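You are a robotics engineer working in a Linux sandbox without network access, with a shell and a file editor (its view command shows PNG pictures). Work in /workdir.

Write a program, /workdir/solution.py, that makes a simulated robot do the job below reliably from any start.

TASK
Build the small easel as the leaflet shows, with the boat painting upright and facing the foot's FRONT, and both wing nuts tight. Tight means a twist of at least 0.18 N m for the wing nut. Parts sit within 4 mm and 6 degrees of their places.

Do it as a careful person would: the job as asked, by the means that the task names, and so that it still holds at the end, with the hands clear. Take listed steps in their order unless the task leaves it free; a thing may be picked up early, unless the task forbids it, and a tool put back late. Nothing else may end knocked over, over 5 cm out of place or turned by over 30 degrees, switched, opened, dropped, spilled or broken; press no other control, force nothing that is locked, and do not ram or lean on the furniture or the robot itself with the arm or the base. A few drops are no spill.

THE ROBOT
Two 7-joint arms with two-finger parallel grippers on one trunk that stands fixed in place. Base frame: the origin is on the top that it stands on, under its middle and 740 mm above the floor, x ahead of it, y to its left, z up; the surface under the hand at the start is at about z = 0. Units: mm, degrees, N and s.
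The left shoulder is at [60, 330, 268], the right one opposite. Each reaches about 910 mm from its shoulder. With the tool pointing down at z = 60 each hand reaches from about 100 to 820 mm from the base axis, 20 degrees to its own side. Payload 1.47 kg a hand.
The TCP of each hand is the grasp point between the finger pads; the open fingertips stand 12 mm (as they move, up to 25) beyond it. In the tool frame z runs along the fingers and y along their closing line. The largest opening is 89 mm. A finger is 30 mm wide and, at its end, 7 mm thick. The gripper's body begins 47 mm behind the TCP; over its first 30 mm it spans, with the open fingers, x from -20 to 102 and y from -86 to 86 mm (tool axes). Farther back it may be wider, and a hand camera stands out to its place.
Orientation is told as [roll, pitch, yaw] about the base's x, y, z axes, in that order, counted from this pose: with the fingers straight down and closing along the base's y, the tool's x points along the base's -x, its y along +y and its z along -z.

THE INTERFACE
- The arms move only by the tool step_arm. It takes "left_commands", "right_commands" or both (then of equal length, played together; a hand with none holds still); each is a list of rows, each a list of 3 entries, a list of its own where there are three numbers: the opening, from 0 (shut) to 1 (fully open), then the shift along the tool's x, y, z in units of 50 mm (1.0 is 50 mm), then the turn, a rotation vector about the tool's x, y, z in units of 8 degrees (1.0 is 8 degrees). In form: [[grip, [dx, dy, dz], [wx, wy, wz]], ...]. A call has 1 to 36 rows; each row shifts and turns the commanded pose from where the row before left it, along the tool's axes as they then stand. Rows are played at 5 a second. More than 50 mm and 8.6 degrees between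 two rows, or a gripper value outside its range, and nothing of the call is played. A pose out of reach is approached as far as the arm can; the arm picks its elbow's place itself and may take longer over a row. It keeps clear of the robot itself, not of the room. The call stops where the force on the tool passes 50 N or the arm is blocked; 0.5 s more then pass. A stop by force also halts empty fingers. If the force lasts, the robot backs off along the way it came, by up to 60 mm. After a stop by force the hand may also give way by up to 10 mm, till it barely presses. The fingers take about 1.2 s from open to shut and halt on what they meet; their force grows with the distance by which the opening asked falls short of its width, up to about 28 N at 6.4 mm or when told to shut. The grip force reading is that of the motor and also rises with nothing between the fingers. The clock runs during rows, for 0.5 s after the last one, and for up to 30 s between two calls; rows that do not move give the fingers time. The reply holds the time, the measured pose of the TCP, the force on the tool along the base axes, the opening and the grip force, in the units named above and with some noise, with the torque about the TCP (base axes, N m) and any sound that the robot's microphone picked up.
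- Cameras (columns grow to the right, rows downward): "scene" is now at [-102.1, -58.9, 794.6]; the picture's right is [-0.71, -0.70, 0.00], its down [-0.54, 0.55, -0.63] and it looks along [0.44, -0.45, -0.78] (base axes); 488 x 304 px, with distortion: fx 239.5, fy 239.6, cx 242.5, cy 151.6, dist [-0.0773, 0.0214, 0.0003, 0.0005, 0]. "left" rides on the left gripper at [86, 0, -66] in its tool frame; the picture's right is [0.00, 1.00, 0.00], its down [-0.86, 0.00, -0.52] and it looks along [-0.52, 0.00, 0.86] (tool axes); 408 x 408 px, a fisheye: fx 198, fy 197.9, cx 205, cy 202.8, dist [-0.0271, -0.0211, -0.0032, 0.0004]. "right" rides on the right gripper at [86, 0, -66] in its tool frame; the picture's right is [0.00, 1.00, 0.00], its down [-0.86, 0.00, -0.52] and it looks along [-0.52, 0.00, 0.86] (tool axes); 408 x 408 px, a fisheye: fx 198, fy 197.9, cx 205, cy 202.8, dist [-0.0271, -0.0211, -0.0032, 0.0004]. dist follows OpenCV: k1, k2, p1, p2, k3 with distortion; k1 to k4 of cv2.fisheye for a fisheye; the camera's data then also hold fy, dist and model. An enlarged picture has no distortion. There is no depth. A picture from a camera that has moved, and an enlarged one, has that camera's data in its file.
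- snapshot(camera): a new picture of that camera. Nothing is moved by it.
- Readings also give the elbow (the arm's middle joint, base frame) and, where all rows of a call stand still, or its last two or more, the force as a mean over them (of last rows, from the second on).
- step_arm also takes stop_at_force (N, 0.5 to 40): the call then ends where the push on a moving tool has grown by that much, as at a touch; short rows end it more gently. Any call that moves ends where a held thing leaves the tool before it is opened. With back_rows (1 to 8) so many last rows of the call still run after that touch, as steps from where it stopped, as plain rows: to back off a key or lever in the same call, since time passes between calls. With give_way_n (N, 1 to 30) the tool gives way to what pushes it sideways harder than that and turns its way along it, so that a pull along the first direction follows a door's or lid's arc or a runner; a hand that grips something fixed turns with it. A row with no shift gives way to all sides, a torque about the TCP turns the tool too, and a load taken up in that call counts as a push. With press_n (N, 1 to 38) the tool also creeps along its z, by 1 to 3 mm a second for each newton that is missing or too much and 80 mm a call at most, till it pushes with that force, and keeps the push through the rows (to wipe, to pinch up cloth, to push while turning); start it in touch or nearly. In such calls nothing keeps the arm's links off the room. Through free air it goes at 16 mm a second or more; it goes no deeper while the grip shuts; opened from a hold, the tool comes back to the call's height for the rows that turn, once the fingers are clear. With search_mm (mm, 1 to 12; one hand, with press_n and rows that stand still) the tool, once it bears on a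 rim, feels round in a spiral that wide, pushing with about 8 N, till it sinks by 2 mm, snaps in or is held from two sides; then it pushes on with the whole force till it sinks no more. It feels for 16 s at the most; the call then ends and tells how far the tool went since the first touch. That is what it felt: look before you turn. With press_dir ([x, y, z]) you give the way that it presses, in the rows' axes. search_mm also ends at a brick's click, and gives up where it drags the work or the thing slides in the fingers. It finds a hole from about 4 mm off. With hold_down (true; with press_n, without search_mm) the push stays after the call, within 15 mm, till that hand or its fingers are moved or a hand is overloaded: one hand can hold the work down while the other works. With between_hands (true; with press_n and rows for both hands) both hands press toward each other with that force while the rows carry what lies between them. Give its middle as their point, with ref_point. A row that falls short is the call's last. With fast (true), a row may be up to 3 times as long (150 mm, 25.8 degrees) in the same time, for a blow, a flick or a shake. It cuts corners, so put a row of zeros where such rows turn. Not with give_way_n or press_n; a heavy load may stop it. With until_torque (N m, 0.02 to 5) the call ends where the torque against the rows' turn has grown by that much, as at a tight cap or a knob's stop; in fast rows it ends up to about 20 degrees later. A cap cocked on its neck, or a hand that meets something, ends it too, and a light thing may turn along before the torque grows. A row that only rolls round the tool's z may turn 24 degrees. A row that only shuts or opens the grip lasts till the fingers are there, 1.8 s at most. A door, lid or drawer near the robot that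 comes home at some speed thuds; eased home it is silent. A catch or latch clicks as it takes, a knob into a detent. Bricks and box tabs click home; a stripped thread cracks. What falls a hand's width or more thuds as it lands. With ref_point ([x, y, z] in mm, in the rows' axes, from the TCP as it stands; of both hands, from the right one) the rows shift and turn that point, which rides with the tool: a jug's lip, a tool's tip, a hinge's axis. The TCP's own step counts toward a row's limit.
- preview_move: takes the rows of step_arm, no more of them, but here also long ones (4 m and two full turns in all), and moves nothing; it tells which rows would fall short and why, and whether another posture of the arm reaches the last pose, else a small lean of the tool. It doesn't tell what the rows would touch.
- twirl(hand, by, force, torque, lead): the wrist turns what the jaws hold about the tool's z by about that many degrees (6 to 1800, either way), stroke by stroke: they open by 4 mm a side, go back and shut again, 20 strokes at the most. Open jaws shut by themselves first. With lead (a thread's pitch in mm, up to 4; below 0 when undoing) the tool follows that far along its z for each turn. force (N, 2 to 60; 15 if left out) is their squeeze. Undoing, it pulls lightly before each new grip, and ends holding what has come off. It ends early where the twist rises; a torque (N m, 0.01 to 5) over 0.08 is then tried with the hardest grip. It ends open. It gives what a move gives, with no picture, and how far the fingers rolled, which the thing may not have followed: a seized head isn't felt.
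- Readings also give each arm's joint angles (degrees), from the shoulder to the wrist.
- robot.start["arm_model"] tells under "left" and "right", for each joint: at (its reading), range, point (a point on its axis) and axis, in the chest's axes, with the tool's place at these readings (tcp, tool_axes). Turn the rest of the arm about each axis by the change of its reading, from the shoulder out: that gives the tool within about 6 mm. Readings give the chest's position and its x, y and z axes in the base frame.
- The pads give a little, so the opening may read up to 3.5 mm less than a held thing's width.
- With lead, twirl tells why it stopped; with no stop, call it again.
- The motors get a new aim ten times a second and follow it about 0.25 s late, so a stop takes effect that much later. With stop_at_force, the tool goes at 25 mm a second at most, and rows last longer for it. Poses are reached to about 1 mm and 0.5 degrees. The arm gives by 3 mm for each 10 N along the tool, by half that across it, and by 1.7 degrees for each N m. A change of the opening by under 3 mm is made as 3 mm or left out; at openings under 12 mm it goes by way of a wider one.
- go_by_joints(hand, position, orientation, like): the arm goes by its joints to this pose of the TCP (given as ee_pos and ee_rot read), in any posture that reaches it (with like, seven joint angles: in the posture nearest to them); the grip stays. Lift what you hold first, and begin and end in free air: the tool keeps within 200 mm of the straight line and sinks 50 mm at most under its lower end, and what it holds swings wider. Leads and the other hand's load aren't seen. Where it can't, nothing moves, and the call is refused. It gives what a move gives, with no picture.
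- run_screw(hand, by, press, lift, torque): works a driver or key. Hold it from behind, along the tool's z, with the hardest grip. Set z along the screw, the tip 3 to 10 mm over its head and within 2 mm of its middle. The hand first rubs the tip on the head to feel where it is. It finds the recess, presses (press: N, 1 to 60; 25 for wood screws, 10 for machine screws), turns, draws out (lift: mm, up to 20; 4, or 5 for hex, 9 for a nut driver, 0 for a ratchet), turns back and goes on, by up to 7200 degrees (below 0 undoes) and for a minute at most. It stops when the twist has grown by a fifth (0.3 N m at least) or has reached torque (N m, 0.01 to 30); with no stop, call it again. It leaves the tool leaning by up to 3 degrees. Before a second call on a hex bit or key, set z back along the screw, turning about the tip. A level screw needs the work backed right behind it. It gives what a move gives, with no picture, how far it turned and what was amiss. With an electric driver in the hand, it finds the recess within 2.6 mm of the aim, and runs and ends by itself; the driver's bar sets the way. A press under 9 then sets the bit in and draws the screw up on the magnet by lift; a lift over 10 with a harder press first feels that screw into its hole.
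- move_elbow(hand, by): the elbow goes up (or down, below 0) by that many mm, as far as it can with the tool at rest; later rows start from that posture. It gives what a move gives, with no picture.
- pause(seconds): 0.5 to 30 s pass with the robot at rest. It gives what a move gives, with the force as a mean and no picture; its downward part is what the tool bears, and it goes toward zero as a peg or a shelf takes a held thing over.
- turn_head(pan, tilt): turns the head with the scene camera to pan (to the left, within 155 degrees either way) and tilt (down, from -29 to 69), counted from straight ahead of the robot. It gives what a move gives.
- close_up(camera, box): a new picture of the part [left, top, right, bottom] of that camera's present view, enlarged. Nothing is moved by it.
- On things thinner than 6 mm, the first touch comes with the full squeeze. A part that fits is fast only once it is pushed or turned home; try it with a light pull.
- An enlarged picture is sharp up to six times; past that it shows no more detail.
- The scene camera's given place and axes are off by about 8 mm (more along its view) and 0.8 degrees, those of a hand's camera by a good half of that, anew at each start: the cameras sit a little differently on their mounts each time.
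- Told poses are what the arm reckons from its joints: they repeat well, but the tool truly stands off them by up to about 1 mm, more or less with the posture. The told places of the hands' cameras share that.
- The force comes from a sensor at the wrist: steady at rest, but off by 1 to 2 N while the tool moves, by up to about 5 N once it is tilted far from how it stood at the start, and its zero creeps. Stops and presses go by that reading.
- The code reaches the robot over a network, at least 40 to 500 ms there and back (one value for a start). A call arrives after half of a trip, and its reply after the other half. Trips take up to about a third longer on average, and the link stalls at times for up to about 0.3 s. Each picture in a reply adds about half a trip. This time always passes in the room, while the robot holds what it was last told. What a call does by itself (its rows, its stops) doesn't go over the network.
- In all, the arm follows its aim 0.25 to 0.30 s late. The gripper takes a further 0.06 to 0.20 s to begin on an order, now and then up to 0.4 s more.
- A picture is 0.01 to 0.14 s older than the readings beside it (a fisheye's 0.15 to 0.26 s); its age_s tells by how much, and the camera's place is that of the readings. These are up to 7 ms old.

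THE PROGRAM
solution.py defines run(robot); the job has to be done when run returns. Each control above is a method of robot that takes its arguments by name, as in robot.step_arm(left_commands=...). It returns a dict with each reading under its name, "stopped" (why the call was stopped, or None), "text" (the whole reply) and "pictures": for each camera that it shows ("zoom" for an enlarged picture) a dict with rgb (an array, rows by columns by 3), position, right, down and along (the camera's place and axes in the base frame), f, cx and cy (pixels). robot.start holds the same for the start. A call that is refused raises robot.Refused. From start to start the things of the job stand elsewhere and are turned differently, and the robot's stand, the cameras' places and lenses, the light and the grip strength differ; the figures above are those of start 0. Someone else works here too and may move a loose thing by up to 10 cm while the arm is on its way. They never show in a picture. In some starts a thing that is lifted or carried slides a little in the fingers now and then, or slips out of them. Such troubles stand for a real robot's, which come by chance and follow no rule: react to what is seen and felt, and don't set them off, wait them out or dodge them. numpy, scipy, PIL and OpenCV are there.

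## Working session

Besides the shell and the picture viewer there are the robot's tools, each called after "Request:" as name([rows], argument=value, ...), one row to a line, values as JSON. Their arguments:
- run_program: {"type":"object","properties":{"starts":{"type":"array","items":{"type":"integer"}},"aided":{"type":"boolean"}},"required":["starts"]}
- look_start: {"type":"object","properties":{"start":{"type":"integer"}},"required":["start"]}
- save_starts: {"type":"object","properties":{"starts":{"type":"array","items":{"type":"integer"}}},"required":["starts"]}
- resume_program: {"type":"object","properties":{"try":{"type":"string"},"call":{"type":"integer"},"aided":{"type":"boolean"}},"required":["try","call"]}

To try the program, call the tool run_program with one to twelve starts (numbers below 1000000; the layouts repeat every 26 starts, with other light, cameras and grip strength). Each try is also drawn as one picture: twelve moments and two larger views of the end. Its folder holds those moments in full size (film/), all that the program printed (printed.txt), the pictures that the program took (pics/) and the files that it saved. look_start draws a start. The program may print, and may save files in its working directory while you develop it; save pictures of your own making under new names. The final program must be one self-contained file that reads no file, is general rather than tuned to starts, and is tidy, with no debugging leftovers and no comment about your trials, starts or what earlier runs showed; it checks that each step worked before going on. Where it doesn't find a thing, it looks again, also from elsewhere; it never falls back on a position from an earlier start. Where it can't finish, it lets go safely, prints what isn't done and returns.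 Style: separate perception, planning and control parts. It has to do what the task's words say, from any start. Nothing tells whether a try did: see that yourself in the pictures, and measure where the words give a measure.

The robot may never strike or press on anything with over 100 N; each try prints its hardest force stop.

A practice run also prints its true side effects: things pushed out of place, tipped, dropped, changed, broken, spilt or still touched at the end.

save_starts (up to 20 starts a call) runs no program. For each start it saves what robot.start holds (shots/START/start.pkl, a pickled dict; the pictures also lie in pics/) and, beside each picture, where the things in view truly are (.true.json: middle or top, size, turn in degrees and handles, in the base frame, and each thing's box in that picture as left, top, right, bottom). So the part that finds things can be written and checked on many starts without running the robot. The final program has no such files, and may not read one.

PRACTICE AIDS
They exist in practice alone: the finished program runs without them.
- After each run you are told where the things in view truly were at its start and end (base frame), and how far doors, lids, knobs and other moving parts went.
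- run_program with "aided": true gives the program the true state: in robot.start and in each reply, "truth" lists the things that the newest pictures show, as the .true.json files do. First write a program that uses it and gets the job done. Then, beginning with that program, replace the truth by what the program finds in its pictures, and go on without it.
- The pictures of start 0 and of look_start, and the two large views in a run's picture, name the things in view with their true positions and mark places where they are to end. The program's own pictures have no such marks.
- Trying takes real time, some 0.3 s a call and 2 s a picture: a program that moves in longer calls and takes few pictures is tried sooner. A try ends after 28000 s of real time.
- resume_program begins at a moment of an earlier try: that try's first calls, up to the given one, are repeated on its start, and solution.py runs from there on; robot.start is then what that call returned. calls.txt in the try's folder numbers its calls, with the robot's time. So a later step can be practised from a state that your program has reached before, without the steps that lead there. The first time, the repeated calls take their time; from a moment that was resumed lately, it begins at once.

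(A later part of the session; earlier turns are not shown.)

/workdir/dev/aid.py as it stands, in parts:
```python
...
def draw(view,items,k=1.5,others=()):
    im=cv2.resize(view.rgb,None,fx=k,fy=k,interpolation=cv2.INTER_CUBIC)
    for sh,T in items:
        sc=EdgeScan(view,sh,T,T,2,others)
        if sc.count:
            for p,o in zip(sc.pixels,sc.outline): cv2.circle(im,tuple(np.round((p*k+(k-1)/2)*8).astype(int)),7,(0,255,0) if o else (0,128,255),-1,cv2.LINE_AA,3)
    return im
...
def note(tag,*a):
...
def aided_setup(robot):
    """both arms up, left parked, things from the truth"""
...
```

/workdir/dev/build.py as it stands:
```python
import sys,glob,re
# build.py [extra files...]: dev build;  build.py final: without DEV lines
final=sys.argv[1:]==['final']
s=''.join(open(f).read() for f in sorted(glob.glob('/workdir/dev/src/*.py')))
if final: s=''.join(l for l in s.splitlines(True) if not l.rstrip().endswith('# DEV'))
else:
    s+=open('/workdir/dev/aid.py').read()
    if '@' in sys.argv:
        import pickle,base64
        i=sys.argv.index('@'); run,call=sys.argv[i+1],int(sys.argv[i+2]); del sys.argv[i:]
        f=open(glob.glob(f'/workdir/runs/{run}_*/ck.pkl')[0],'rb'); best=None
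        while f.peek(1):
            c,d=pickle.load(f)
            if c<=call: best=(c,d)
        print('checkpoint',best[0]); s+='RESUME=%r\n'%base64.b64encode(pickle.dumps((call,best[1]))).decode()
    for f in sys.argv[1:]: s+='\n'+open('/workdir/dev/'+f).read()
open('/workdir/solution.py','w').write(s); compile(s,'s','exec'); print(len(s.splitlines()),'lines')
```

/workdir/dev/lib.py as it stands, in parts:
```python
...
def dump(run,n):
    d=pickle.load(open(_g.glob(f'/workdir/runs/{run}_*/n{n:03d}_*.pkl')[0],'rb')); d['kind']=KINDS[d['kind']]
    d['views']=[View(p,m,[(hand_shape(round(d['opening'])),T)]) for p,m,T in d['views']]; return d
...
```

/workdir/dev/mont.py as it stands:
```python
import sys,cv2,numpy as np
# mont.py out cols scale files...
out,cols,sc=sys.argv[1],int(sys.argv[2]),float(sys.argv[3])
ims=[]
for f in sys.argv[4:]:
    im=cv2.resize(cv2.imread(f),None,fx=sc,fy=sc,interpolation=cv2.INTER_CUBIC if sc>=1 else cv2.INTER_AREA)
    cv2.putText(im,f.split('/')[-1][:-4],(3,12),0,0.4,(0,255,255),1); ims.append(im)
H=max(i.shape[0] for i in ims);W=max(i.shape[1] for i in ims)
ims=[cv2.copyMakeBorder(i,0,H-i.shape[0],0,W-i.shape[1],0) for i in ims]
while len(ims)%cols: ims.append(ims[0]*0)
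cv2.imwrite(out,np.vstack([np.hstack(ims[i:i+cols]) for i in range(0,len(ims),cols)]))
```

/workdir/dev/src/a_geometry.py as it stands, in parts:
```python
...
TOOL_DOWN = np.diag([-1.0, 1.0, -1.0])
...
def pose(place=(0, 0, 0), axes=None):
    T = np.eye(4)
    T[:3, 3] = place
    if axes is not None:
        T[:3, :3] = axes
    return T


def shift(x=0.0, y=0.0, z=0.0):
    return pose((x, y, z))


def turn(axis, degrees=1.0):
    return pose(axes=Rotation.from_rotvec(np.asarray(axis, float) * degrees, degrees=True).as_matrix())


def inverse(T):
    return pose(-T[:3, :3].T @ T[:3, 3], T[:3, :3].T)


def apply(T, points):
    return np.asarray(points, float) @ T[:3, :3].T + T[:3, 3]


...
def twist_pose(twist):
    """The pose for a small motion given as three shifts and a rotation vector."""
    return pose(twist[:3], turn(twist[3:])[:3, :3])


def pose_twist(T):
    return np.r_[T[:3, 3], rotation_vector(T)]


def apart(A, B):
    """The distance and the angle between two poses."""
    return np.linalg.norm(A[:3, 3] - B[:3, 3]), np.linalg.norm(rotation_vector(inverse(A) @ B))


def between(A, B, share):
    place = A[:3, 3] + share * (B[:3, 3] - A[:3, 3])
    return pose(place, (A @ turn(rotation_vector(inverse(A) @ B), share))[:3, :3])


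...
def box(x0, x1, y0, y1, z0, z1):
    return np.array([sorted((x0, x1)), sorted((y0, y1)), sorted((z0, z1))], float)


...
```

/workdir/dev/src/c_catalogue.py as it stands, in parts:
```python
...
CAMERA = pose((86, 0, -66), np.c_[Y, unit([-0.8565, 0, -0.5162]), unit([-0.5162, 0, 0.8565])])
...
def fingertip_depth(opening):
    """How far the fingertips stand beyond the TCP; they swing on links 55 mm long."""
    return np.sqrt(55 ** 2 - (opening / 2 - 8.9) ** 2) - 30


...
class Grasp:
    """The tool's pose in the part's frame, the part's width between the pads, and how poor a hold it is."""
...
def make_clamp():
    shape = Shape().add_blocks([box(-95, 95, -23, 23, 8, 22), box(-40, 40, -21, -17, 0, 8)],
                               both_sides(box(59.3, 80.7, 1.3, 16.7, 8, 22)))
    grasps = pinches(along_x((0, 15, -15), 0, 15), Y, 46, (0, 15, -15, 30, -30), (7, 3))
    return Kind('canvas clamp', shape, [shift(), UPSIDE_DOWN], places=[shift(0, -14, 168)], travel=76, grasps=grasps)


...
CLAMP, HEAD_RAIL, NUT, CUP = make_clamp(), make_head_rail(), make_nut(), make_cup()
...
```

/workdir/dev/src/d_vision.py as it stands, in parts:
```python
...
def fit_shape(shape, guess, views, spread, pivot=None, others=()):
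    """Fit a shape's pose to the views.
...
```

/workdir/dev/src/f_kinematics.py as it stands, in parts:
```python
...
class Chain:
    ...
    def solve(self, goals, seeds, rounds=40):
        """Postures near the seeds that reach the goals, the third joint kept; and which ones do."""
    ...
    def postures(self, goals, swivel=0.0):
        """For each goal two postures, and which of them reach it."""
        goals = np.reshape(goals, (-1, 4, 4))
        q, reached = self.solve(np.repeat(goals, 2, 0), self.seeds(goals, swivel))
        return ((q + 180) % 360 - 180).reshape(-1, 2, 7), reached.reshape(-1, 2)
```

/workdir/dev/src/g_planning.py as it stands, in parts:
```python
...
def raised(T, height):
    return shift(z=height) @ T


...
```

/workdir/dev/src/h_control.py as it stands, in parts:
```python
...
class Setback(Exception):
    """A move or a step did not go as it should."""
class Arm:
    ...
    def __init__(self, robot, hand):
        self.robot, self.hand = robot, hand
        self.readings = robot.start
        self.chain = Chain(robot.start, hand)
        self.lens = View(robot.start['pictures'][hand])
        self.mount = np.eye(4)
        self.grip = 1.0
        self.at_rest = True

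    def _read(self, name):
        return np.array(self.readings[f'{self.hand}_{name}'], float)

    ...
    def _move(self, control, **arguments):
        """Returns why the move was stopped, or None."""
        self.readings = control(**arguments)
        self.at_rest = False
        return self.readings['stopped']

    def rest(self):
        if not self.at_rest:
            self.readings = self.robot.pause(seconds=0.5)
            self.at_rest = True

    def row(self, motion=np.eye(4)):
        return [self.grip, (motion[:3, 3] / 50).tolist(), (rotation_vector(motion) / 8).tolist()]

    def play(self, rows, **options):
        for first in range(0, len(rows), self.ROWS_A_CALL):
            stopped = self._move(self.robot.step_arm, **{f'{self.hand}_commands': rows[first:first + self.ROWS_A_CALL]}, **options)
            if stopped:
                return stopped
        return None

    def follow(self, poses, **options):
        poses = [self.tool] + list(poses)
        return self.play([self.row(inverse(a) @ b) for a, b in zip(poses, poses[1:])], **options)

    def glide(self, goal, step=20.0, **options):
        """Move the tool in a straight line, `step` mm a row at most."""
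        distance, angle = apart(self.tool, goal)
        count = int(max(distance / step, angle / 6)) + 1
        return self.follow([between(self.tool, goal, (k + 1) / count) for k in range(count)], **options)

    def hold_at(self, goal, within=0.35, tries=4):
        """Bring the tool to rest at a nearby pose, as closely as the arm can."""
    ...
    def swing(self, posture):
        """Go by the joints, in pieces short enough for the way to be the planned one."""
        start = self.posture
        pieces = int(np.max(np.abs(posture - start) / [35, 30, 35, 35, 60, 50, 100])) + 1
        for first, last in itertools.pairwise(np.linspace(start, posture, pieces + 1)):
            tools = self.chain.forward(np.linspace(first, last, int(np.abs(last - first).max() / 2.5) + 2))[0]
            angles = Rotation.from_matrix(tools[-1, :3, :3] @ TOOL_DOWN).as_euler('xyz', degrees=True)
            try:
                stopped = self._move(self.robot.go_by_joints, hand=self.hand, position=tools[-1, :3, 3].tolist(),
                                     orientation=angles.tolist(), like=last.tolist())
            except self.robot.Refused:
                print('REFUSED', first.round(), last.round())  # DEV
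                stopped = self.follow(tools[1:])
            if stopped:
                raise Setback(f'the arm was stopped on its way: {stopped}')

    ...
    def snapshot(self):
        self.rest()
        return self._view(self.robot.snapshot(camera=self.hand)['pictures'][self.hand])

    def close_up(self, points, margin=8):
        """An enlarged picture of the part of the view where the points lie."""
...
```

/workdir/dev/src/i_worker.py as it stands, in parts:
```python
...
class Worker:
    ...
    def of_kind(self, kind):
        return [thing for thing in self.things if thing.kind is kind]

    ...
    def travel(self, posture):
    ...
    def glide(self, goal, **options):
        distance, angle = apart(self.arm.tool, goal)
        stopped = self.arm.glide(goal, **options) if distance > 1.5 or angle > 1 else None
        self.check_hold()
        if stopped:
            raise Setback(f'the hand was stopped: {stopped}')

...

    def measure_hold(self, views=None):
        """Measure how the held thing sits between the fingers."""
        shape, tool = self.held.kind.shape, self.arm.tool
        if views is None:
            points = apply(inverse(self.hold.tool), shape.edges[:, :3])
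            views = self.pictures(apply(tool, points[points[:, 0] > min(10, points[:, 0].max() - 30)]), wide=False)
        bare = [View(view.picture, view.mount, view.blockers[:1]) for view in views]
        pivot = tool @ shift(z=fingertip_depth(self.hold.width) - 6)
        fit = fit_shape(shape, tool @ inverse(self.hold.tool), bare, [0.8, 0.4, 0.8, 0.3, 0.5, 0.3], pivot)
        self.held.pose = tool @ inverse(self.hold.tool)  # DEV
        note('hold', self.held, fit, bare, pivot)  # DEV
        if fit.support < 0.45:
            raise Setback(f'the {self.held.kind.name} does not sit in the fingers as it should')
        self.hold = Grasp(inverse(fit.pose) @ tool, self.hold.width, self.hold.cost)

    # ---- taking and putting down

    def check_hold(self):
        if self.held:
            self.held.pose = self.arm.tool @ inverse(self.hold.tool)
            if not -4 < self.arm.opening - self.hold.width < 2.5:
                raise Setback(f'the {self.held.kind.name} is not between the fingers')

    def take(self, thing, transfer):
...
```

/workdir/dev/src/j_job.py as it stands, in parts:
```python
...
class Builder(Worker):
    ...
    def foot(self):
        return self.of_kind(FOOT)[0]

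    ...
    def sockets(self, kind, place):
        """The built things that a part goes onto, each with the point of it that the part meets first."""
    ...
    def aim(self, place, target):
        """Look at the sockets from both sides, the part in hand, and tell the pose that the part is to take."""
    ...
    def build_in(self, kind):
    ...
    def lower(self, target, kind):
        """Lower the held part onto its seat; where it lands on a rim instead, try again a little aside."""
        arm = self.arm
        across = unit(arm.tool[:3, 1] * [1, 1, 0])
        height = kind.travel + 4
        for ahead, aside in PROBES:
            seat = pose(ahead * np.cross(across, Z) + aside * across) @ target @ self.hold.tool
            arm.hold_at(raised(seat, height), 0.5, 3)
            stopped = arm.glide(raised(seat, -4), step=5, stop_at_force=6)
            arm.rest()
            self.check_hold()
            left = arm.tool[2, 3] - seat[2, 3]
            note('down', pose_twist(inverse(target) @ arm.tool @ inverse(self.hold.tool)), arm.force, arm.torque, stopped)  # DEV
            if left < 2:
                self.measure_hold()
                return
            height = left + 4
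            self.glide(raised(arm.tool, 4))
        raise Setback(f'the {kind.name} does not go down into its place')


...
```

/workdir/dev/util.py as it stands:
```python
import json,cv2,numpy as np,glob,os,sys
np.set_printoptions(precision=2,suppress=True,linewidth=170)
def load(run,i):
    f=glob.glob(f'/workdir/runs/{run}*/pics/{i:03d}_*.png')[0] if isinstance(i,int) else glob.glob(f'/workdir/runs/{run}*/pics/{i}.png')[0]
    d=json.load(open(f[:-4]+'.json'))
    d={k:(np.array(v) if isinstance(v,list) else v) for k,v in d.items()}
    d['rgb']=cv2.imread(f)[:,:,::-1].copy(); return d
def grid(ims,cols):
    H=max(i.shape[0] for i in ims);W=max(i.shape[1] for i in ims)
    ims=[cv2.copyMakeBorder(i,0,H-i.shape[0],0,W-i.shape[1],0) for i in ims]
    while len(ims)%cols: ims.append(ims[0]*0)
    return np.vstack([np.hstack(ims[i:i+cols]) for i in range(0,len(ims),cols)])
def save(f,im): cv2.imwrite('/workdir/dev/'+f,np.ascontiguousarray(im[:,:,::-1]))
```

Request:
resume_program(try="017_start7", call=327, aided=true)

```text
start 7: the program ran to its end; ended at 423 s after 27 calls; force stops 0; side effects: none; picture: runs/018_start7/film.png
truly, at the start (base frame, mm): easel foot middle [551.0, -260.0, 22.0], turned 136.0 degrees; notched back rail middle [394.0, -6.0, 13.0], turned -127.0 degrees; easel upright middle [698.0, -296.0, 7.0], turned 136.0 degrees; dipper cup middle [499.0, 0.0, 16.0], turned -67.0 degrees; easel upright middle [720.0, -377.0, 7.0], turned 148.0 degrees; dipper cup middle [471.0, -362.0, 16.0], turned -11.0 degrees; easel ledge middle [732.0, -517.0, 11.0], turned -125.0 degrees; small boat painting middle [296.0, -157.0, 68.0], turned 163.0 degrees; canvas clamp middle [666.0, -135.0, 11.0], turned -48.0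 degrees; head rail middle [482.0, -157.0, 6.0], turned -133.0 degrees; wing nut middle [396.0, 84.0, 11.0], turned -171.0 degrees; wing nut middle [320.0, 44.0, 9.0], turned -86.0 degrees; leaflet middle [370.0, -564.0, 133.0], turned 129.0 degrees; canvas holder middle [296.0, -157.0, 15.0], turned 163.0 degrees
truly, at the end (base frame, mm): easel foot middle [551.0, -260.0, 22.0], turned 136.0 degrees; notched back rail middle [513.0, -300.0, 17.0], turned 136.0 degrees; easel upright middle [606.0, -305.0, 125.0], turned -44.0 degrees; dipper cup middle [499.0, 0.0, 16.0], turned -67.0 degrees; easel upright middle [505.0, -208.0, 125.0], turned 136.0 degrees; dipper cup middle [471.0, -362.0, 16.0], turned -11.0 degrees; easel ledge middle [565.0, -248.0, 55.0], turned 136.0 degrees; small boat painting middle [567.0, -245.0, 116.0], turned 136.0 degrees; canvas clamp middle [562.0, -251.0, 179.0], turned 136.0 degrees; head rail middle [482.0, -157.0, 6.0], turned -133.0 degrees; wing nut middle [396.0, 84.0, 11.0], turned -171.0 degrees; wing nut middle [320.0, 44.0, 9.0], turned -86.0 degrees; leaflet middle [370.0, -564.0, 133.0], turned 129.0 degrees
1 (0, -30, 175) 270
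2 (95, -14, 175) 135
3 (95, -14, 175) 180
4 (-95, -14, 175) 270
5 (-95, -14, 175) 315
[354] looked
```

```bash
cd /workdir/dev && python mont.py m.png 3 0.9 /workdir/runs/018_start7/v*.jpg
```

```text
(no output)
```

View /workdir/dev/m.png

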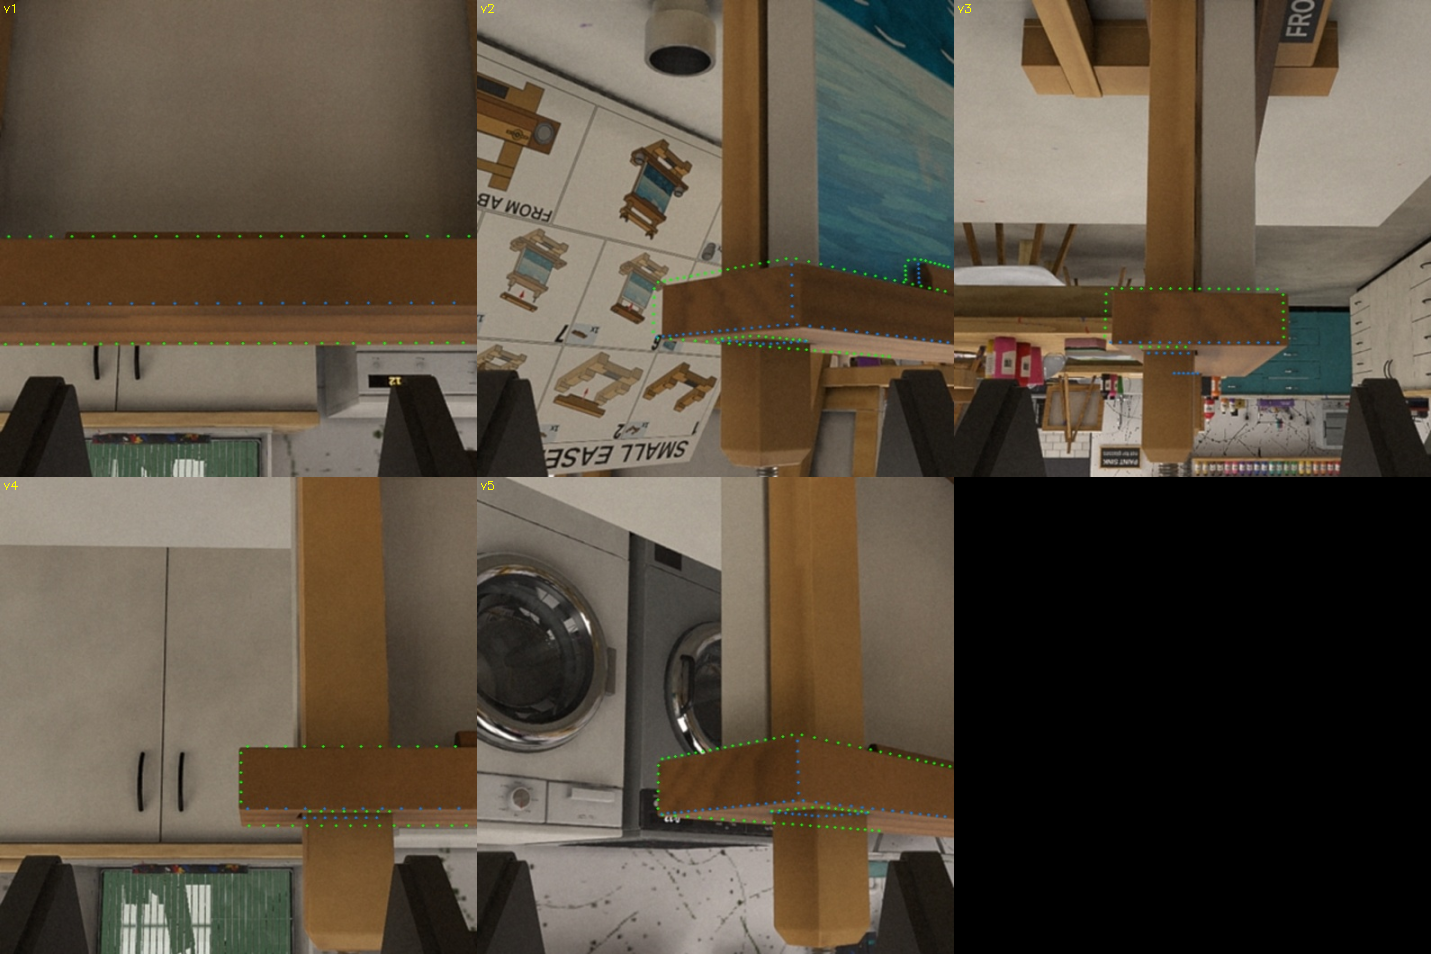

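```bash
cd /workdir/dev && cat > t.py <<'E'
from lib import *
d=dump('017',8); v=d['views'][0]
s=dump('017',5)
save('m.png',np.hstack([draw(v,[(CLAMP.shape,d['guess'])],1.6),draw(v,[(CLAMP.shape,d['fit'])],1.6),draw(s['views'][1],[(CLAMP.shape,s['fit'])],1.6)]))
print(pose_twist(inverse(d['guess'])@d['fit']))
E
python t.py
```

```text
[ 1.69  0.2  -0.55 -0.   -0.19  0.02]
```

View /workdir/dev/m.png

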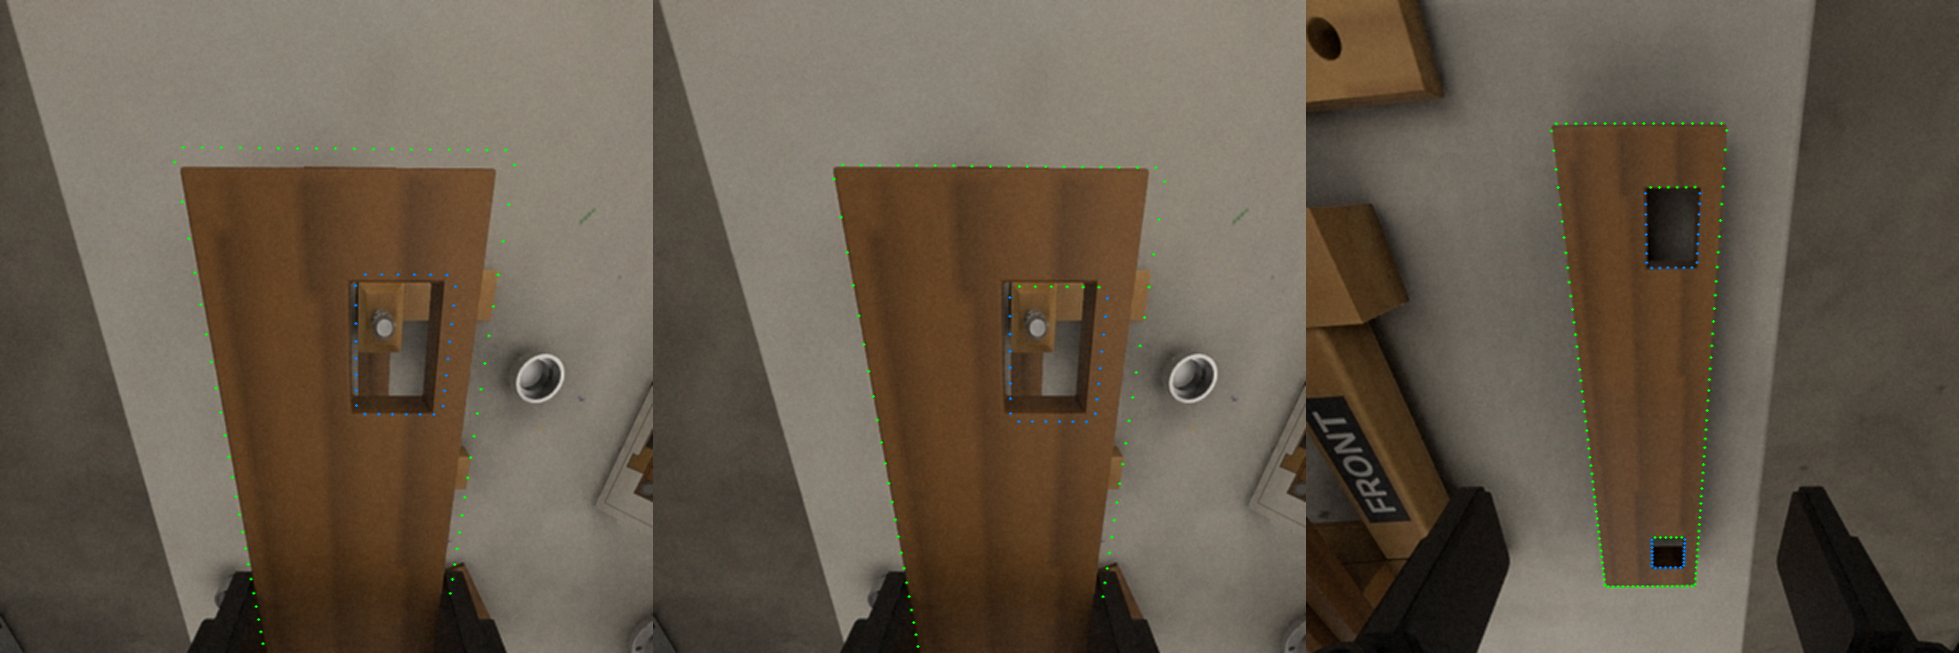

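```bash
cd /workdir/dev && cat > t.py <<'E'
from lib import *
for run,ns in (('015',(2,4,6,8,10,12)),('016',(4,)),('017',(3,4,8))):
  for n in ns:
    d=dump(run,n)
    out=[]
    for sp in ([.8,0.4,.8,.3,.5,.3],[3,.6,3,.5,3,.4],[6,.6,6,.5,8,.4]):
        f=fit_shape(d['kind'].shape,d['guess'],d['views'][-1:],sp,d['pivot'])
        out.append((pose_twist(inverse(d['pivot'])@f.pose@inverse(d['guess'])@d['pivot']).round(1),round(f.support,2),f.points))
    print(run,n,d['kind'].name[:5],*out)
E
python t.py
```

```text
015 2 back  (array([ 0. , -0.3,  0.2, -0. , -0.1, -0.2]), 1.0, 47) (array([-0.1, -0.3,  0.4, -0.1, -0.6, -0.2]), 1.0, 47) (array([-0.1, -0.3,  0.3, -0.1, -0.7, -0.2]), 1.0, 47)
015 4 back  (array([-1.1, -0.2,  0.2, -0. , -0. , -0. ]), 1.0, 47) (array([-1.4, -0.2, -0.4, -0. , -1.3, -0. ]), 1.0, 46) (array([-1.5, -0.2, -0.9, -0. , -2. ,  0. ]), 1.0, 46)
015 6 uprig (array([ 0.3, -0.3,  0.5, -0.1, -0.3,  0.1]), 1.0, 120) (array([ 0.6, -0.4,  0.4, -0.1, -0.7,  0.1]), 1.0, 120) (array([ 0.7, -0.4,  0.3, -0.1, -0.7,  0.1]), 1.0, 120)
015 8 uprig (array([ 0.1,  0.3,  0.6, -0.2, -0.3,  0.2]), 1.0, 120) (array([ 0. ,  0.4,  1.3, -0.2, -0.3,  0.2]), 0.99, 119) (array([-0.1,  0.4,  1.5, -0.2, -0.3,  0.2]), 0.99, 119)
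015 10 uprig (array([-0.3, -0.2,  0.2, -0. , -0.3,  0. ]), 1.0, 120) (array([-0.2, -0.2,  0.4, -0.1, -0.5,  0. ]), 1.0, 120) (array([-0.2, -0.2,  0.5, -0.1, -0.5,  0. ]), 1.0, 120)
015 12 uprig (array([-0.5, -0.3,  0.1,  0. , -0.3, -0. ]), 1.0, 120) (array([-0.7, -0.4,  0.4, -0. , -0.2, -0. ]), 1.0, 120) (array([-0.8, -0.4,  0.6, -0. , -0.1, -0. ]), 1.0, 120)
016 4 ledge (array([-0.8, -1. ,  0.2,  0.1, -0.3, -0.3]), 0.85, 277) (array([-0.9, -1.2,  0.1,  0.2, -0.2, -0.2]), 0.83, 271) (array([-0.9, -0.9,  0.1,  0.2, -0.2, -0.3]), 0.85, 266)
017 3 paint (array([-0.3, -0.6,  0.3, -0.1,  0.1, -0.1]), 0.98, 63) (array([-0.3, -0.7,  1.1, -0.2,  0.2, -0. ]), 0.98, 63) (array([-0.3, -0.7,  1.2, -0.2,  0.2, -0. ]), 0.98, 63)
017 4 paint (array([-0.7,  0.3,  0.3,  0. ,  0.2,  0.1]), 1.0, 66) (array([-0.8,  0.3,  0.8,  0.1,  0.3,  0. ]), 0.98, 65) (array([-0.8,  0.3,  0.8,  0.1,  0.3,  0. ]), 0.98, 65)
017 8 canva (array([-1.6,  0.2,  0.5,  0. , -0.2, -0. ]), 0.79, 63) (array([-1.2, -0.9,  3.8, -0.1, -0.4, -0.1]), 0.99, 88) (array([-1.2, -0.9,  4.1, -0.1, -0.2, -0.1]), 0.99, 88)
```

```bash
cd /workdir/dev && python - <<'E'
p='src/i_worker.py'; s=open(p).read()
old=s[s.index("    def measure_hold("):s.index("    # ---- taking and putting down")]
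new='''    def measure_hold(self):
        """Measure how the held thing sits between the fingers, and whether it has slid."""
        shape = self.held.kind.shape
        self.arm.rest()
        tool = self.arm.tool
        points = apply(inverse(self.hold.tool), shape.edges[:, :3])
        view = self.arm.close_up(apply(tool, points[points[:, 0] > min(10, points[:, 0].max() - 30)]), margin=20)
        guess, pivot = tool @ inverse(self.hold.tool), tool @ shift(z=fingertip_depth(self.hold.width) - 6)
        firm, slid = (fit_shape(shape, guess, [view], spread, pivot)
                      for spread in ([0.8, 0.5, 0.8, 0.3, 0.5, 0.3], [5, 0.7, 5, 0.5, 4, 0.4]))
        moved = np.linalg.norm(apply(slid.pose @ inverse(guess), pivot[:3, 3]) - pivot[:3, 3])
        fit = slid if slid.support > firm.support + (0.06 if moved < 2.5 else -0.02) else firm
        self.held.pose = guess  # DEV
        note('hold' if fit is firm else 'SLID', self.held, fit, [view], pivot)  # DEV
        if fit.support < 0.45:
            raise Setback(f'the {self.held.kind.name} does not sit in the fingers as it should')
        self.held.pose, self.hold = fit.pose, Grasp(inverse(fit.pose) @ tool, self.hold.width, self.hold.cost)

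'''
s=s.replace(old,new); open(p,'w').write(s)
p='src/j_job.py'; s=open(p).read()
s=s.replace("if left < 2:","if left < 4:").replace("arm.force, arm.torque, stopped)","arm.force, arm.torque, bool(stopped))"); open(p,'w').write(s)
p='src/c_catalogue.py'; s=open(p).read()
s=s.replace("box(-40, 40, -21, -17, 0, 8)],","box(-40, 40, -21, -17, 0, 8), box(-40, 40, 2, 6, 0, 8)],"); open(p,'w').write(s)
E
cat > x2.py <<'E'
DUMP=True
def run(robot):
    b=aided_setup(robot); a=b.arm
    b.build_in(HEAD_RAIL); note('done')
    kind=NUT
    thing=[t for t in b.of_kind(NUT) if t.pose[2,2]>.9][0]
    targets=[b.foot.pose@P@turn(Z,w) for P in NUT.places for w in range(0,360,30)]
    transfer=b.planner.transfer(thing,targets,kind.travel,kind.grasps)
    place=min(NUT.places,key=lambda P: apart(b.foot.pose@P,transfer.target)[0])
    b.take(thing,transfer); b.travel(transfer.entry)
    b.aim(place,transfer.target); b.measure_hold()
    host=b.sockets(NUT,place)[0][0]
    target=pose(apply(host.pose,(0,0,226)),transfer.target[:3,:3]); b.target=target
    seat=target@b.hold.tool
    a.hold_at(raised(seat,16)); note('over',a.posture,a.chain.limits.ravel())
    st=a.glide(raised(seat,-2),step=3,stop_at_force=4); a.rest()
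    note('down',pose_twist(inverse(target)@a.tool@inverse(b.hold.tool)),a.force,a.torque,a.readings['text'])
    b.measure_hold()
E
python build.py x2.py @ 018 354
```

```text
checkpoint 354
1507 lines
```

Request:
resume_program(try="018_start7", call=354, aided=true)

```text
start 7: the program crashed; ended at 423 s after 0 calls; force stops 0; side effects: none; picture: runs/019_start7/film.png
truly, at the start (base frame, mm): easel foot middle [551.0, -260.0, 22.0], turned 136.0 degrees; notched back rail middle [394.0, -6.0, 13.0], turned -127.0 degrees; easel upright middle [698.0, -296.0, 7.0], turned 136.0 degrees; dipper cup middle [499.0, 0.0, 16.0], turned -67.0 degrees; easel upright middle [720.0, -377.0, 7.0], turned 148.0 degrees; dipper cup middle [471.0, -362.0, 16.0], turned -11.0 degrees; easel ledge middle [732.0, -517.0, 11.0], turned -125.0 degrees; small boat painting middle [296.0, -157.0, 68.0], turned 163.0 degrees; canvas clamp middle [666.0, -135.0, 11.0], turned -48.0 degrees; head rail middle [482.0, -157.0, 6.0], turned -133.0 degrees; wing nut middle [396.0, 84.0, 11.0], turned -171.0 degrees; wing nut middle [320.0, 44.0, 9.0], turned -86.0 degrees; leaflet middle [370.0, -564.0, 133.0], turned 129.0 degrees; canvas holder middle [296.0, -157.0, 15.0], turned 163.0 degrees
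truly, at the end (base frame, mm): easel foot middle [551.0, -260.0, 22.0], turned 136.0 degrees; notched back rail middle [513.0, -300.0, 17.0], turned 136.0 degrees; easel upright middle [606.0, -305.0, 125.0], turned -44.0 degrees; dipper cup middle [499.0, 0.0, 16.0], turned -67.0 degrees; easel upright middle [505.0, -208.0, 125.0], turned 136.0 degrees; dipper cup middle [471.0, -362.0, 16.0], turned -11.0 degrees; easel ledge middle [565.0, -248.0, 55.0], turned 136.0 degrees; small boat painting middle [567.0, -245.0, 116.0], turned 136.0 degrees; canvas clamp middle [562.0, -251.0, 179.0], turned 136.0 degrees; head rail middle [482.0, -157.0, 6.0], turned -133.0 degrees; wing nut middle [396.0, 84.0, 11.0], turned -171.0 degrees; wing nut middle [320.0, 44.0, 9.0], turned -86.0 degrees; leaflet middle [370.0, -564.0, 133.0], turned 129.0 degrees
Traceback (most recent call last):
  File "solution.py", line 1493, in run
    b.build_in(HEAD_RAIL); note('done')
    ~~~~~~~~~~^^^^^^^^^^^
  File "solution.py", line 1378, in build_in
    thing, transfer = self.choose(kind)
                      ~~~~~~~~~~~^^^^^^
  File "solution.py", line 1325, in choose
    transfer, thing = min((option for option in options if option[0]), key=lambda option: option[0].cost)
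                      ~~~^^^^^^^^^^^^^^^^^^^^^^^^^^^^^^^^^^^^^^^^^^^^^^^^^^^^^^^^^^^^^^^^^^^^^^^^^^^^^^^^
ValueError: min() iterable argument is empty
```

```bash
cd /workdir/dev && sed -i 's/    b.build_in(HEAD_RAIL); note(.done.)/    b.calibrate()\n    for kind in LEAFLET_STEPS[:7]: b.build_in(kind); note("done")/' x2.py && python tplan.py 15 | tail -1 && python build.py x2.py
```

```text
15  back:0/0.1.' upri:0/0.9.' upri:1/1.8'' ledg:FAIL pain:1/1.9.. canv:0/0.1'' head:0/0.2'' wing:FAIL wing:FAIL dipp:1/1.3'. dipp:1/1.4.' 11.4
1507 lines
```

Request:
run_program(starts=[15], aided=true)

```text
start 15: the program crashed; ended at 171 s after 154 calls; force stops 0; side effects: none; picture: runs/020_start15/film.png
truly, at the start (base frame, mm): easel foot middle [578.0, -311.0, 22.0], turned -133.0 degrees; notched back rail middle [402.0, -37.0, 13.0], turned -133.0 degrees; easel upright middle [717.0, -386.0, 7.0], turned 148.0 degrees; dipper cup middle [171.0, -78.0, 16.0], turned -174.0 degrees; easel upright middle [710.0, -537.0, 7.0], turned 135.0 degrees; dipper cup middle [286.0, -30.0, 16.0], turned -48.0 degrees; easel ledge middle [784.0, -634.0, 11.0], turned 47.0 degrees; small boat painting middle [340.0, -288.0, 68.0], turned 127.0 degrees; canvas clamp middle [481.0, -184.0, 11.0], turned -128.0 degrees; head rail middle [404.0, -142.0, 6.0], turned -139.0 degrees; wing nut middle [399.0, 63.0, 11.0], turned -143.0 degrees; wing nut middle [350.0, 32.0, 9.0], turned 103.0 degrees; leaflet middle [361.0, -608.0, 133.0], turned 133.0 degrees; canvas holder middle [340.0, -288.0, 15.0], turned 127.0 degrees
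truly, at the end (base frame, mm): easel foot middle [577.0, -312.0, 22.0], turned -133.0 degrees; notched back rail middle [617.0, -349.0, 17.0], turned -133.0 degrees; easel upright middle [526.0, -359.0, 125.0], turned 46.0 degrees; dipper cup middle [171.0, -78.0, 16.0], turned -174.0 degrees; easel upright middle [621.0, -257.0, 125.0], turned -133.0 degrees; dipper cup middle [286.0, -30.0, 16.0], turned -48.0 degrees; easel ledge middle [784.0, -634.0, 11.0], turned 47.0 degrees; small boat painting middle [340.0, -288.0, 68.0], turned 127.0 degrees; canvas clamp middle [481.0, -184.0, 11.0], turned -128.0 degrees; head rail middle [404.0, -142.0, 6.0], turned -139.0 degrees; wing nut middle [399.0, 63.0, 11.0], turned -143.0 degrees; wing nut middle [350.0, 32.0, 9.0], turned 103.0 degrees; canvas holder middle [340.0, -288.0, 15.0], turned 127.0 degrees; leaflet middle [361.0, -608.0, 133.0], turned 133.0 degrees
 0.07 -0.02 -0.11] [0.7 0.6 0.2 0.9 0.5 0.8 0.3] [1.0, 0.97, 0.96, 0.98, 0.96, 0.9, 1.0]
[32] plan back rail 0.0 0.14 38
[38] sight#1 back rail sup 1.00 n 204 [ 0.47 -0.39 -0.18  0.01 -0.01 -0.04]
[44] closed 16.0 [0.  0.1 0. ] [ 0.23  0.11  0.31 -0.1  -0.01  0.06]
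[56] socket#2 foot sup 1.00 n 456 [ 0.05  0.03  0.24 -0.09  0.01 -0.01]
[58] hold#3 back rail sup 0.96 n 49 [ 0.28  0.48  0.13  0.05 -0.09  0.08]
[66] down [-0.44  0.62 11.99  0.05  0.21 -0.46] [0.1 0.  0.3] [-0.01  0.03  0.  ] True
[76] down [ 1.86  0.08  0.19 -0.05 -0.19  0.04] [-0.3 -0.1  0.2] [ 0.03 -0.02  0.02] True
[77] hold#4 back rail sup 0.98 n 50 [ 0.03 -0.1   0.17 -0.01 -0.08 -0.02]
[79] done
[79] plan upright 0 0.88 42
[84] sight#5 upright sup 0.98 n 336 [ 1.32  0.45  0.01  0.   -0.    0.05]
[92] closed 20.0 [-0.2  0.3  0. ] [-0.37 -0.26  0.06  0.15 -0.01  0.21]
[104] socket#6 foot sup 0.89 n 412 [-1.45 -0.73 -0.14  0.01 -0.08 -0.13]
[106] hold#7 upright sup 0.99 n 122 [-0.86  0.14 -0.1  -0.08 -0.15  0.1 ]
[110] down [-0.11  0.61  0.03  0.15  0.01 -0.32] [0.3 0.  0.6] [-0.01  0.07 -0.09] True
[111] hold#8 upright sup 0.73 n 95 [ 0.96  0.21  0.03  0.    0.34 -0.  ]
[113] done
[113] plan upright 1 1.77 42
[121] sight#9 upright sup 0.97 n 304 [ 0.77  0.87  0.01  0.   -0.   -0.43]
[129] closed 20.0 [-0.1  0.2  0.3] [-0.36  0.75  0.62 -0.32 -0.1  -0.38]
[141] socket#10 foot sup 0.98 n 473 [ 0.76 -0.77  0.47  0.2  -0.02  0.02]
[143] hold#11 upright sup 1.00 n 122 [-0.3  -0.57  0.03  0.44 -0.1  -0.37]
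[151] down [ 0.33  0.6  -0.61  0.2  -0.   -0.45] [-0.5  0.8  0.5] [0.03 0.06 0.05] True
[152] hold#12 upright sup 0.77 n 94 [-0.31  0.12 -0.02 -0.01 -0.03  0.02]
[154] done
Traceback (most recent call last):
  File "solution.py", line 1493, in run
    for kind in LEAFLET_STEPS[:7]: b.build_in(kind); note("done")
                                   ~~~~~~~~~~^^^^^^
  File "solution.py", line 1378, in build_in
    thing, transfer = self.choose(kind)
                      ~~~~~~~~~~~^^^^^^
  File "solution.py", line 1325, in choose
    transfer, thing = min((option for option in options if option[0]), key=lambda option: option[0].cost)
                      ~~~^^^^^^^^^^^^^^^^^^^^^^^^^^^^^^^^^^^^^^^^^^^^^^^^^^^^^^^^^^^^^^^^^^^^^^^^^^^^^^^^
ValueError: min() iterable argument is empty
```

```bash
cd /workdir/dev && cat > x3.py <<'E'
def run(robot):
    b=aided_setup(robot); a=b.arm
    b.travel(a.chain.postures(pose((450,-100,330),TOOL_DOWN)@turn(Z,150))[0][0,0]); a.rest()
    def series(name,M,n,cam=False,**o):
        T0=a.tool; C0=a.snapshot().told; out=[]; oc=[]
        for k in range(n):
            a.play([a.row(m) for m in M],**o); a.rest(); out.append(pose_twist(inverse(T0)@a.tool))
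            if cam: oc.append(pose_twist(CAMERA@inverse(C0)@a.snapshot().told@inverse(CAMERA)))
        print(name); print(np.array(out).T.round(1))
        if cam: print(np.array(oc).T.round(1))
    series('zero',[shift()],4)
    series('x .2',[shift(.2)],12,True)
    series('rz .1',[turn(Z,.1)],12,True)
    series('z 15',[shift(z=5)]*3,10,True)
    series('z -15 f',[shift(z=-5)]*3,10,stop_at_force=6)
E
python build.py x3.py @ 020 154
```

```text
checkpoint 154
1504 lines
```

Request:
resume_program(try="020_start15", call=154, aided=true)

```text
start 15: the program ran to its end; ended at 276 s after 138 calls; force stops 0; side effects: none; picture: runs/021_start15/film.png
truly, at the start (base frame, mm): easel foot middle [578.0, -311.0, 22.0], turned -133.0 degrees; notched back rail middle [402.0, -37.0, 13.0], turned -133.0 degrees; easel upright middle [717.0, -386.0, 7.0], turned 148.0 degrees; dipper cup middle [171.0, -78.0, 16.0], turned -174.0 degrees; easel upright middle [710.0, -537.0, 7.0], turned 135.0 degrees; dipper cup middle [286.0, -30.0, 16.0], turned -48.0 degrees; easel ledge middle [784.0, -634.0, 11.0], turned 47.0 degrees; small boat painting middle [340.0, -288.0, 68.0], turned 127.0 degrees; canvas clamp middle [481.0, -184.0, 11.0], turned -128.0 degrees; head rail middle [404.0, -142.0, 6.0], turned -139.0 degrees; wing nut middle [399.0, 63.0, 11.0], turned -143.0 degrees; wing nut middle [350.0, 32.0, 9.0], turned 103.0 degrees; leaflet middle [361.0, -608.0, 133.0], turned 133.0 degrees; canvas holder middle [340.0, -288.0, 15.0], turned 127.0 degrees
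truly, at the end (base frame, mm): easel foot middle [577.0, -312.0, 22.0], turned -133.0 degrees; notched back rail middle [617.0, -349.0, 17.0], turned -133.0 degrees; easel upright middle [526.0, -359.0, 125.0], turned 46.0 degrees; dipper cup middle [171.0, -78.0, 16.0], turned -174.0 degrees; easel upright middle [621.0, -257.0, 125.0], turned -133.0 degrees; dipper cup middle [286.0, -30.0, 16.0], turned -48.0 degrees; easel ledge middle [784.0, -634.0, 11.0], turned 47.0 degrees; small boat painting middle [340.0, -288.0, 68.0], turned 127.0 degrees; canvas clamp middle [481.0, -184.0, 11.0], turned -128.0 degrees; head rail middle [404.0, -142.0, 6.0], turned -139.0 degrees; wing nut middle [399.0, 63.0, 11.0], turned -143.0 degrees; wing nut middle [350.0, 32.0, 9.0], turned 103.0 degrees; canvas holder middle [340.0, -288.0, 15.0], turned 127.0 degrees
0.   0.   0.   0. ]
 [ 0.   0.   0.   0.   0.   0.   0.   0.   0.   0.   0.   0. ]
 [ 0.   0.   0.   0.   0.   0.   0.   0.   0.   0.   0.   0. ]]
[[-0.   0.  -0.   0.5  0.5  0.5  0.5  1.4  1.3  2.   2.   2. ]
 [ 0.  -0.   0.  -0.7 -0.7 -0.7 -0.7  0.1  0.1 -0.9 -0.9 -0.9]
 [-0.  -0.  -0.   0.1  0.1  0.1  0.1  0.   0.   0.2  0.2  0.2]
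 [-0.   0.  -0.  -0.  -0.  -0.  -0.  -0.  -0.  -0.  -0.  -0. ]
 [-0.   0.  -0.   0.  -0.  -0.  -0.   0.   0.  -0.  -0.  -0. ]
 [-0.   0.  -0.   0.  -0.  -0.  -0.   0.   0.   0.   0.   0. ]]
rz .1
[[ 0.   0.   0.   0.   0.   0.   0.   0.1  0.   0.   0.1  0. ]
 [ 0.   0.   0.   0.   0.   0.   0.   0.1  0.   0.   0.1  0. ]
 [ 0.   0.   0.1  0.1  0.1  0.1  0.1  0.1  0.1  0.1  0.1  0.1]
 [ 0.   0.  -0.  -0.  -0.  -0.  -0.   0.   0.   0.   0.   0. ]
 [ 0.   0.   0.   0.   0.   0.   0.   0.   0.   0.   0.   0. ]
 [ 0.   0.   0.5  0.5  0.5  0.5  0.5  1.   1.   1.   1.   1. ]]
[[-0.  -0.  -0.1 -0.1 -0.1 -0.1 -0.1  0.   0.1  0.1  0.   0.1]
 [-0.1 -0.1  0.1  0.1  0.1  0.1  0.1  0.2  0.2  0.2  0.2  0.2]
 [ 0.   0.  -0.1 -0.1 -0.1 -0.1 -0.1  0.   0.  -0.1 -0.1  0. ]
 [ 0.   0.   0.   0.   0.   0.   0.   0.   0.   0.   0.   0. ]
 [ 0.   0.   0.   0.   0.   0.   0.   0.   0.   0.   0.   0. ]
 [-0.  -0.   0.5  0.5  0.5  0.5  0.5  1.   1.   1.   1.   1. ]]
z 15
[[  0.2  -0.    0.3   0.3  -0.2  -0.1   0.1   0.3   0.4   0.4]
 [  0.1   0.3   0.4   0.3   0.6   0.4   0.2   0.3   1.    0.8]
 [ 14.3  30.   44.8  60.1  74.7  89.6 104.5 119.6 134.5 150.1]
 [  0.    0.    0.    0.    0.    0.    0.    0.   -0.   -0. ]
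 [  0.    0.    0.    0.    0.    0.    0.    0.    0.1   0.1]
 [  0.    0.    0.    0.    0.    0.    0.    0.    0.5   0.5]]
[[  0.1  -0.1   0.2   0.3  -0.5  -0.2   0.2   0.4   0.4   0.1]
 [  0.1   0.2   0.3   0.1   0.4   0.4   0.2   0.4   0.9   0.8]
 [ 14.1  29.7  44.4  59.7  74.7  89.3 104.2 119.5 134.3 149.8]
 [  0.   -0.    0.    0.   -0.   -0.   -0.   -0.   -0.   -0. ]
 [  0.    0.    0.    0.   -0.    0.    0.    0.    0.    0. ]
 [ -0.   -0.   -0.   -0.   -0.   -0.   -0.   -0.    0.4   0.4]]
z -15 f
[[  -0.5   -0.2   -0.1   -0.    -0.4   -0.2   -0.1   -0.3   -0.1    0.3]
 [  -0.2   -0.4   -0.8   -0.5   -0.9   -0.8   -0.8   -0.7   -0.8   -0.7]
 [ -15.4  -30.2  -44.8  -60.   -75.4  -90.3 -105.6 -119.8 -135.6 -150.3]
 [   0.     0.     0.     0.     0.     0.     0.     0.     0.     0. ]
 [   0.     0.    -0.     0.     0.     0.     0.     0.     0.     0. ]
 [   0.     0.    -0.1    0.     0.     0.     0.     0.     0.     0. ]]
```

```bash
cd /workdir/dev && python - <<'E'
p='src/h_control.py'; s=open(p).read()
s=s.replace("        self.at_rest = True\n\n    def _read","        self.at_rest = True\n        self.aim = self.tool\n\n    def _read")
s=s.replace('''        self.at_rest = False
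        return self.readings['stopped']''','''        self.at_rest = False
        if self.readings['stopped']:
            self.aim = pose(self.tool[:3, 3], (self.aim if apart(self.aim, self.tool)[1] < 1 else self.tool)[:3, :3])
        return self.readings['stopped']''')
s=s.replace('''        poses = [self.tool] + list(poses)
''','''        poses = [self.aim] + list(poses)
        self.aim = poses[-1]
''')
s=s.replace('''        distance, angle = apart(self.tool, goal)
        count = int(max(distance / step, angle / 6)) + 1
        return self.follow([between(self.tool, goal,''','''        distance, angle = apart(self.aim, goal)
        count = int(max(distance / step, angle / 6)) + 1
        return self.follow([between(self.aim, goal,''')
s=s.replace('''            try:
                stopped = self._move(self.robot.go_by''','''            before, self.aim = self.aim, tools[-1]
            try:
                stopped = self._move(self.robot.go_by''')
s=s.replace("                stopped = self.follow(tools[1:])","                self.aim = before\n                stopped = self.follow(tools[1:])")
open(p,'w').write(s)
E
cat > x3.py <<'E'
def run(robot):
    b=aided_setup(robot); a=b.arm; rng=np.random.default_rng(1)
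    eul=lambda T: Rotation.from_matrix(T[:3,:3]@TOOL_DOWN).as_euler('xyz',degrees=True)
    for T in (pose((450.3,-100.4,330.2),TOOL_DOWN)@turn(Z,150.2),pose((450.3,-60.4,330.2),TOOL_DOWN)@turn(Z,170.2)@turn(Y,35.1)):
        b.travel(a.chain.postures(T)[0][0,0]); a.swing(a.chain.solve(T,a.posture)[0][0]); a.rest()
        for k in range(9):
            if k: a.glide(twist_pose(np.r_[rng.normal(size=3)*3,0,0,0])@T@twist_pose(np.r_[0,0,0,rng.normal(size=3)])); a.rest()
            print(a.aim[:3,3],a.tool[:3,3],eul(a.aim),eul(a.tool))
E
python build.py x3.py @ 020 154
```

```text
checkpoint 154
1503 lines
```

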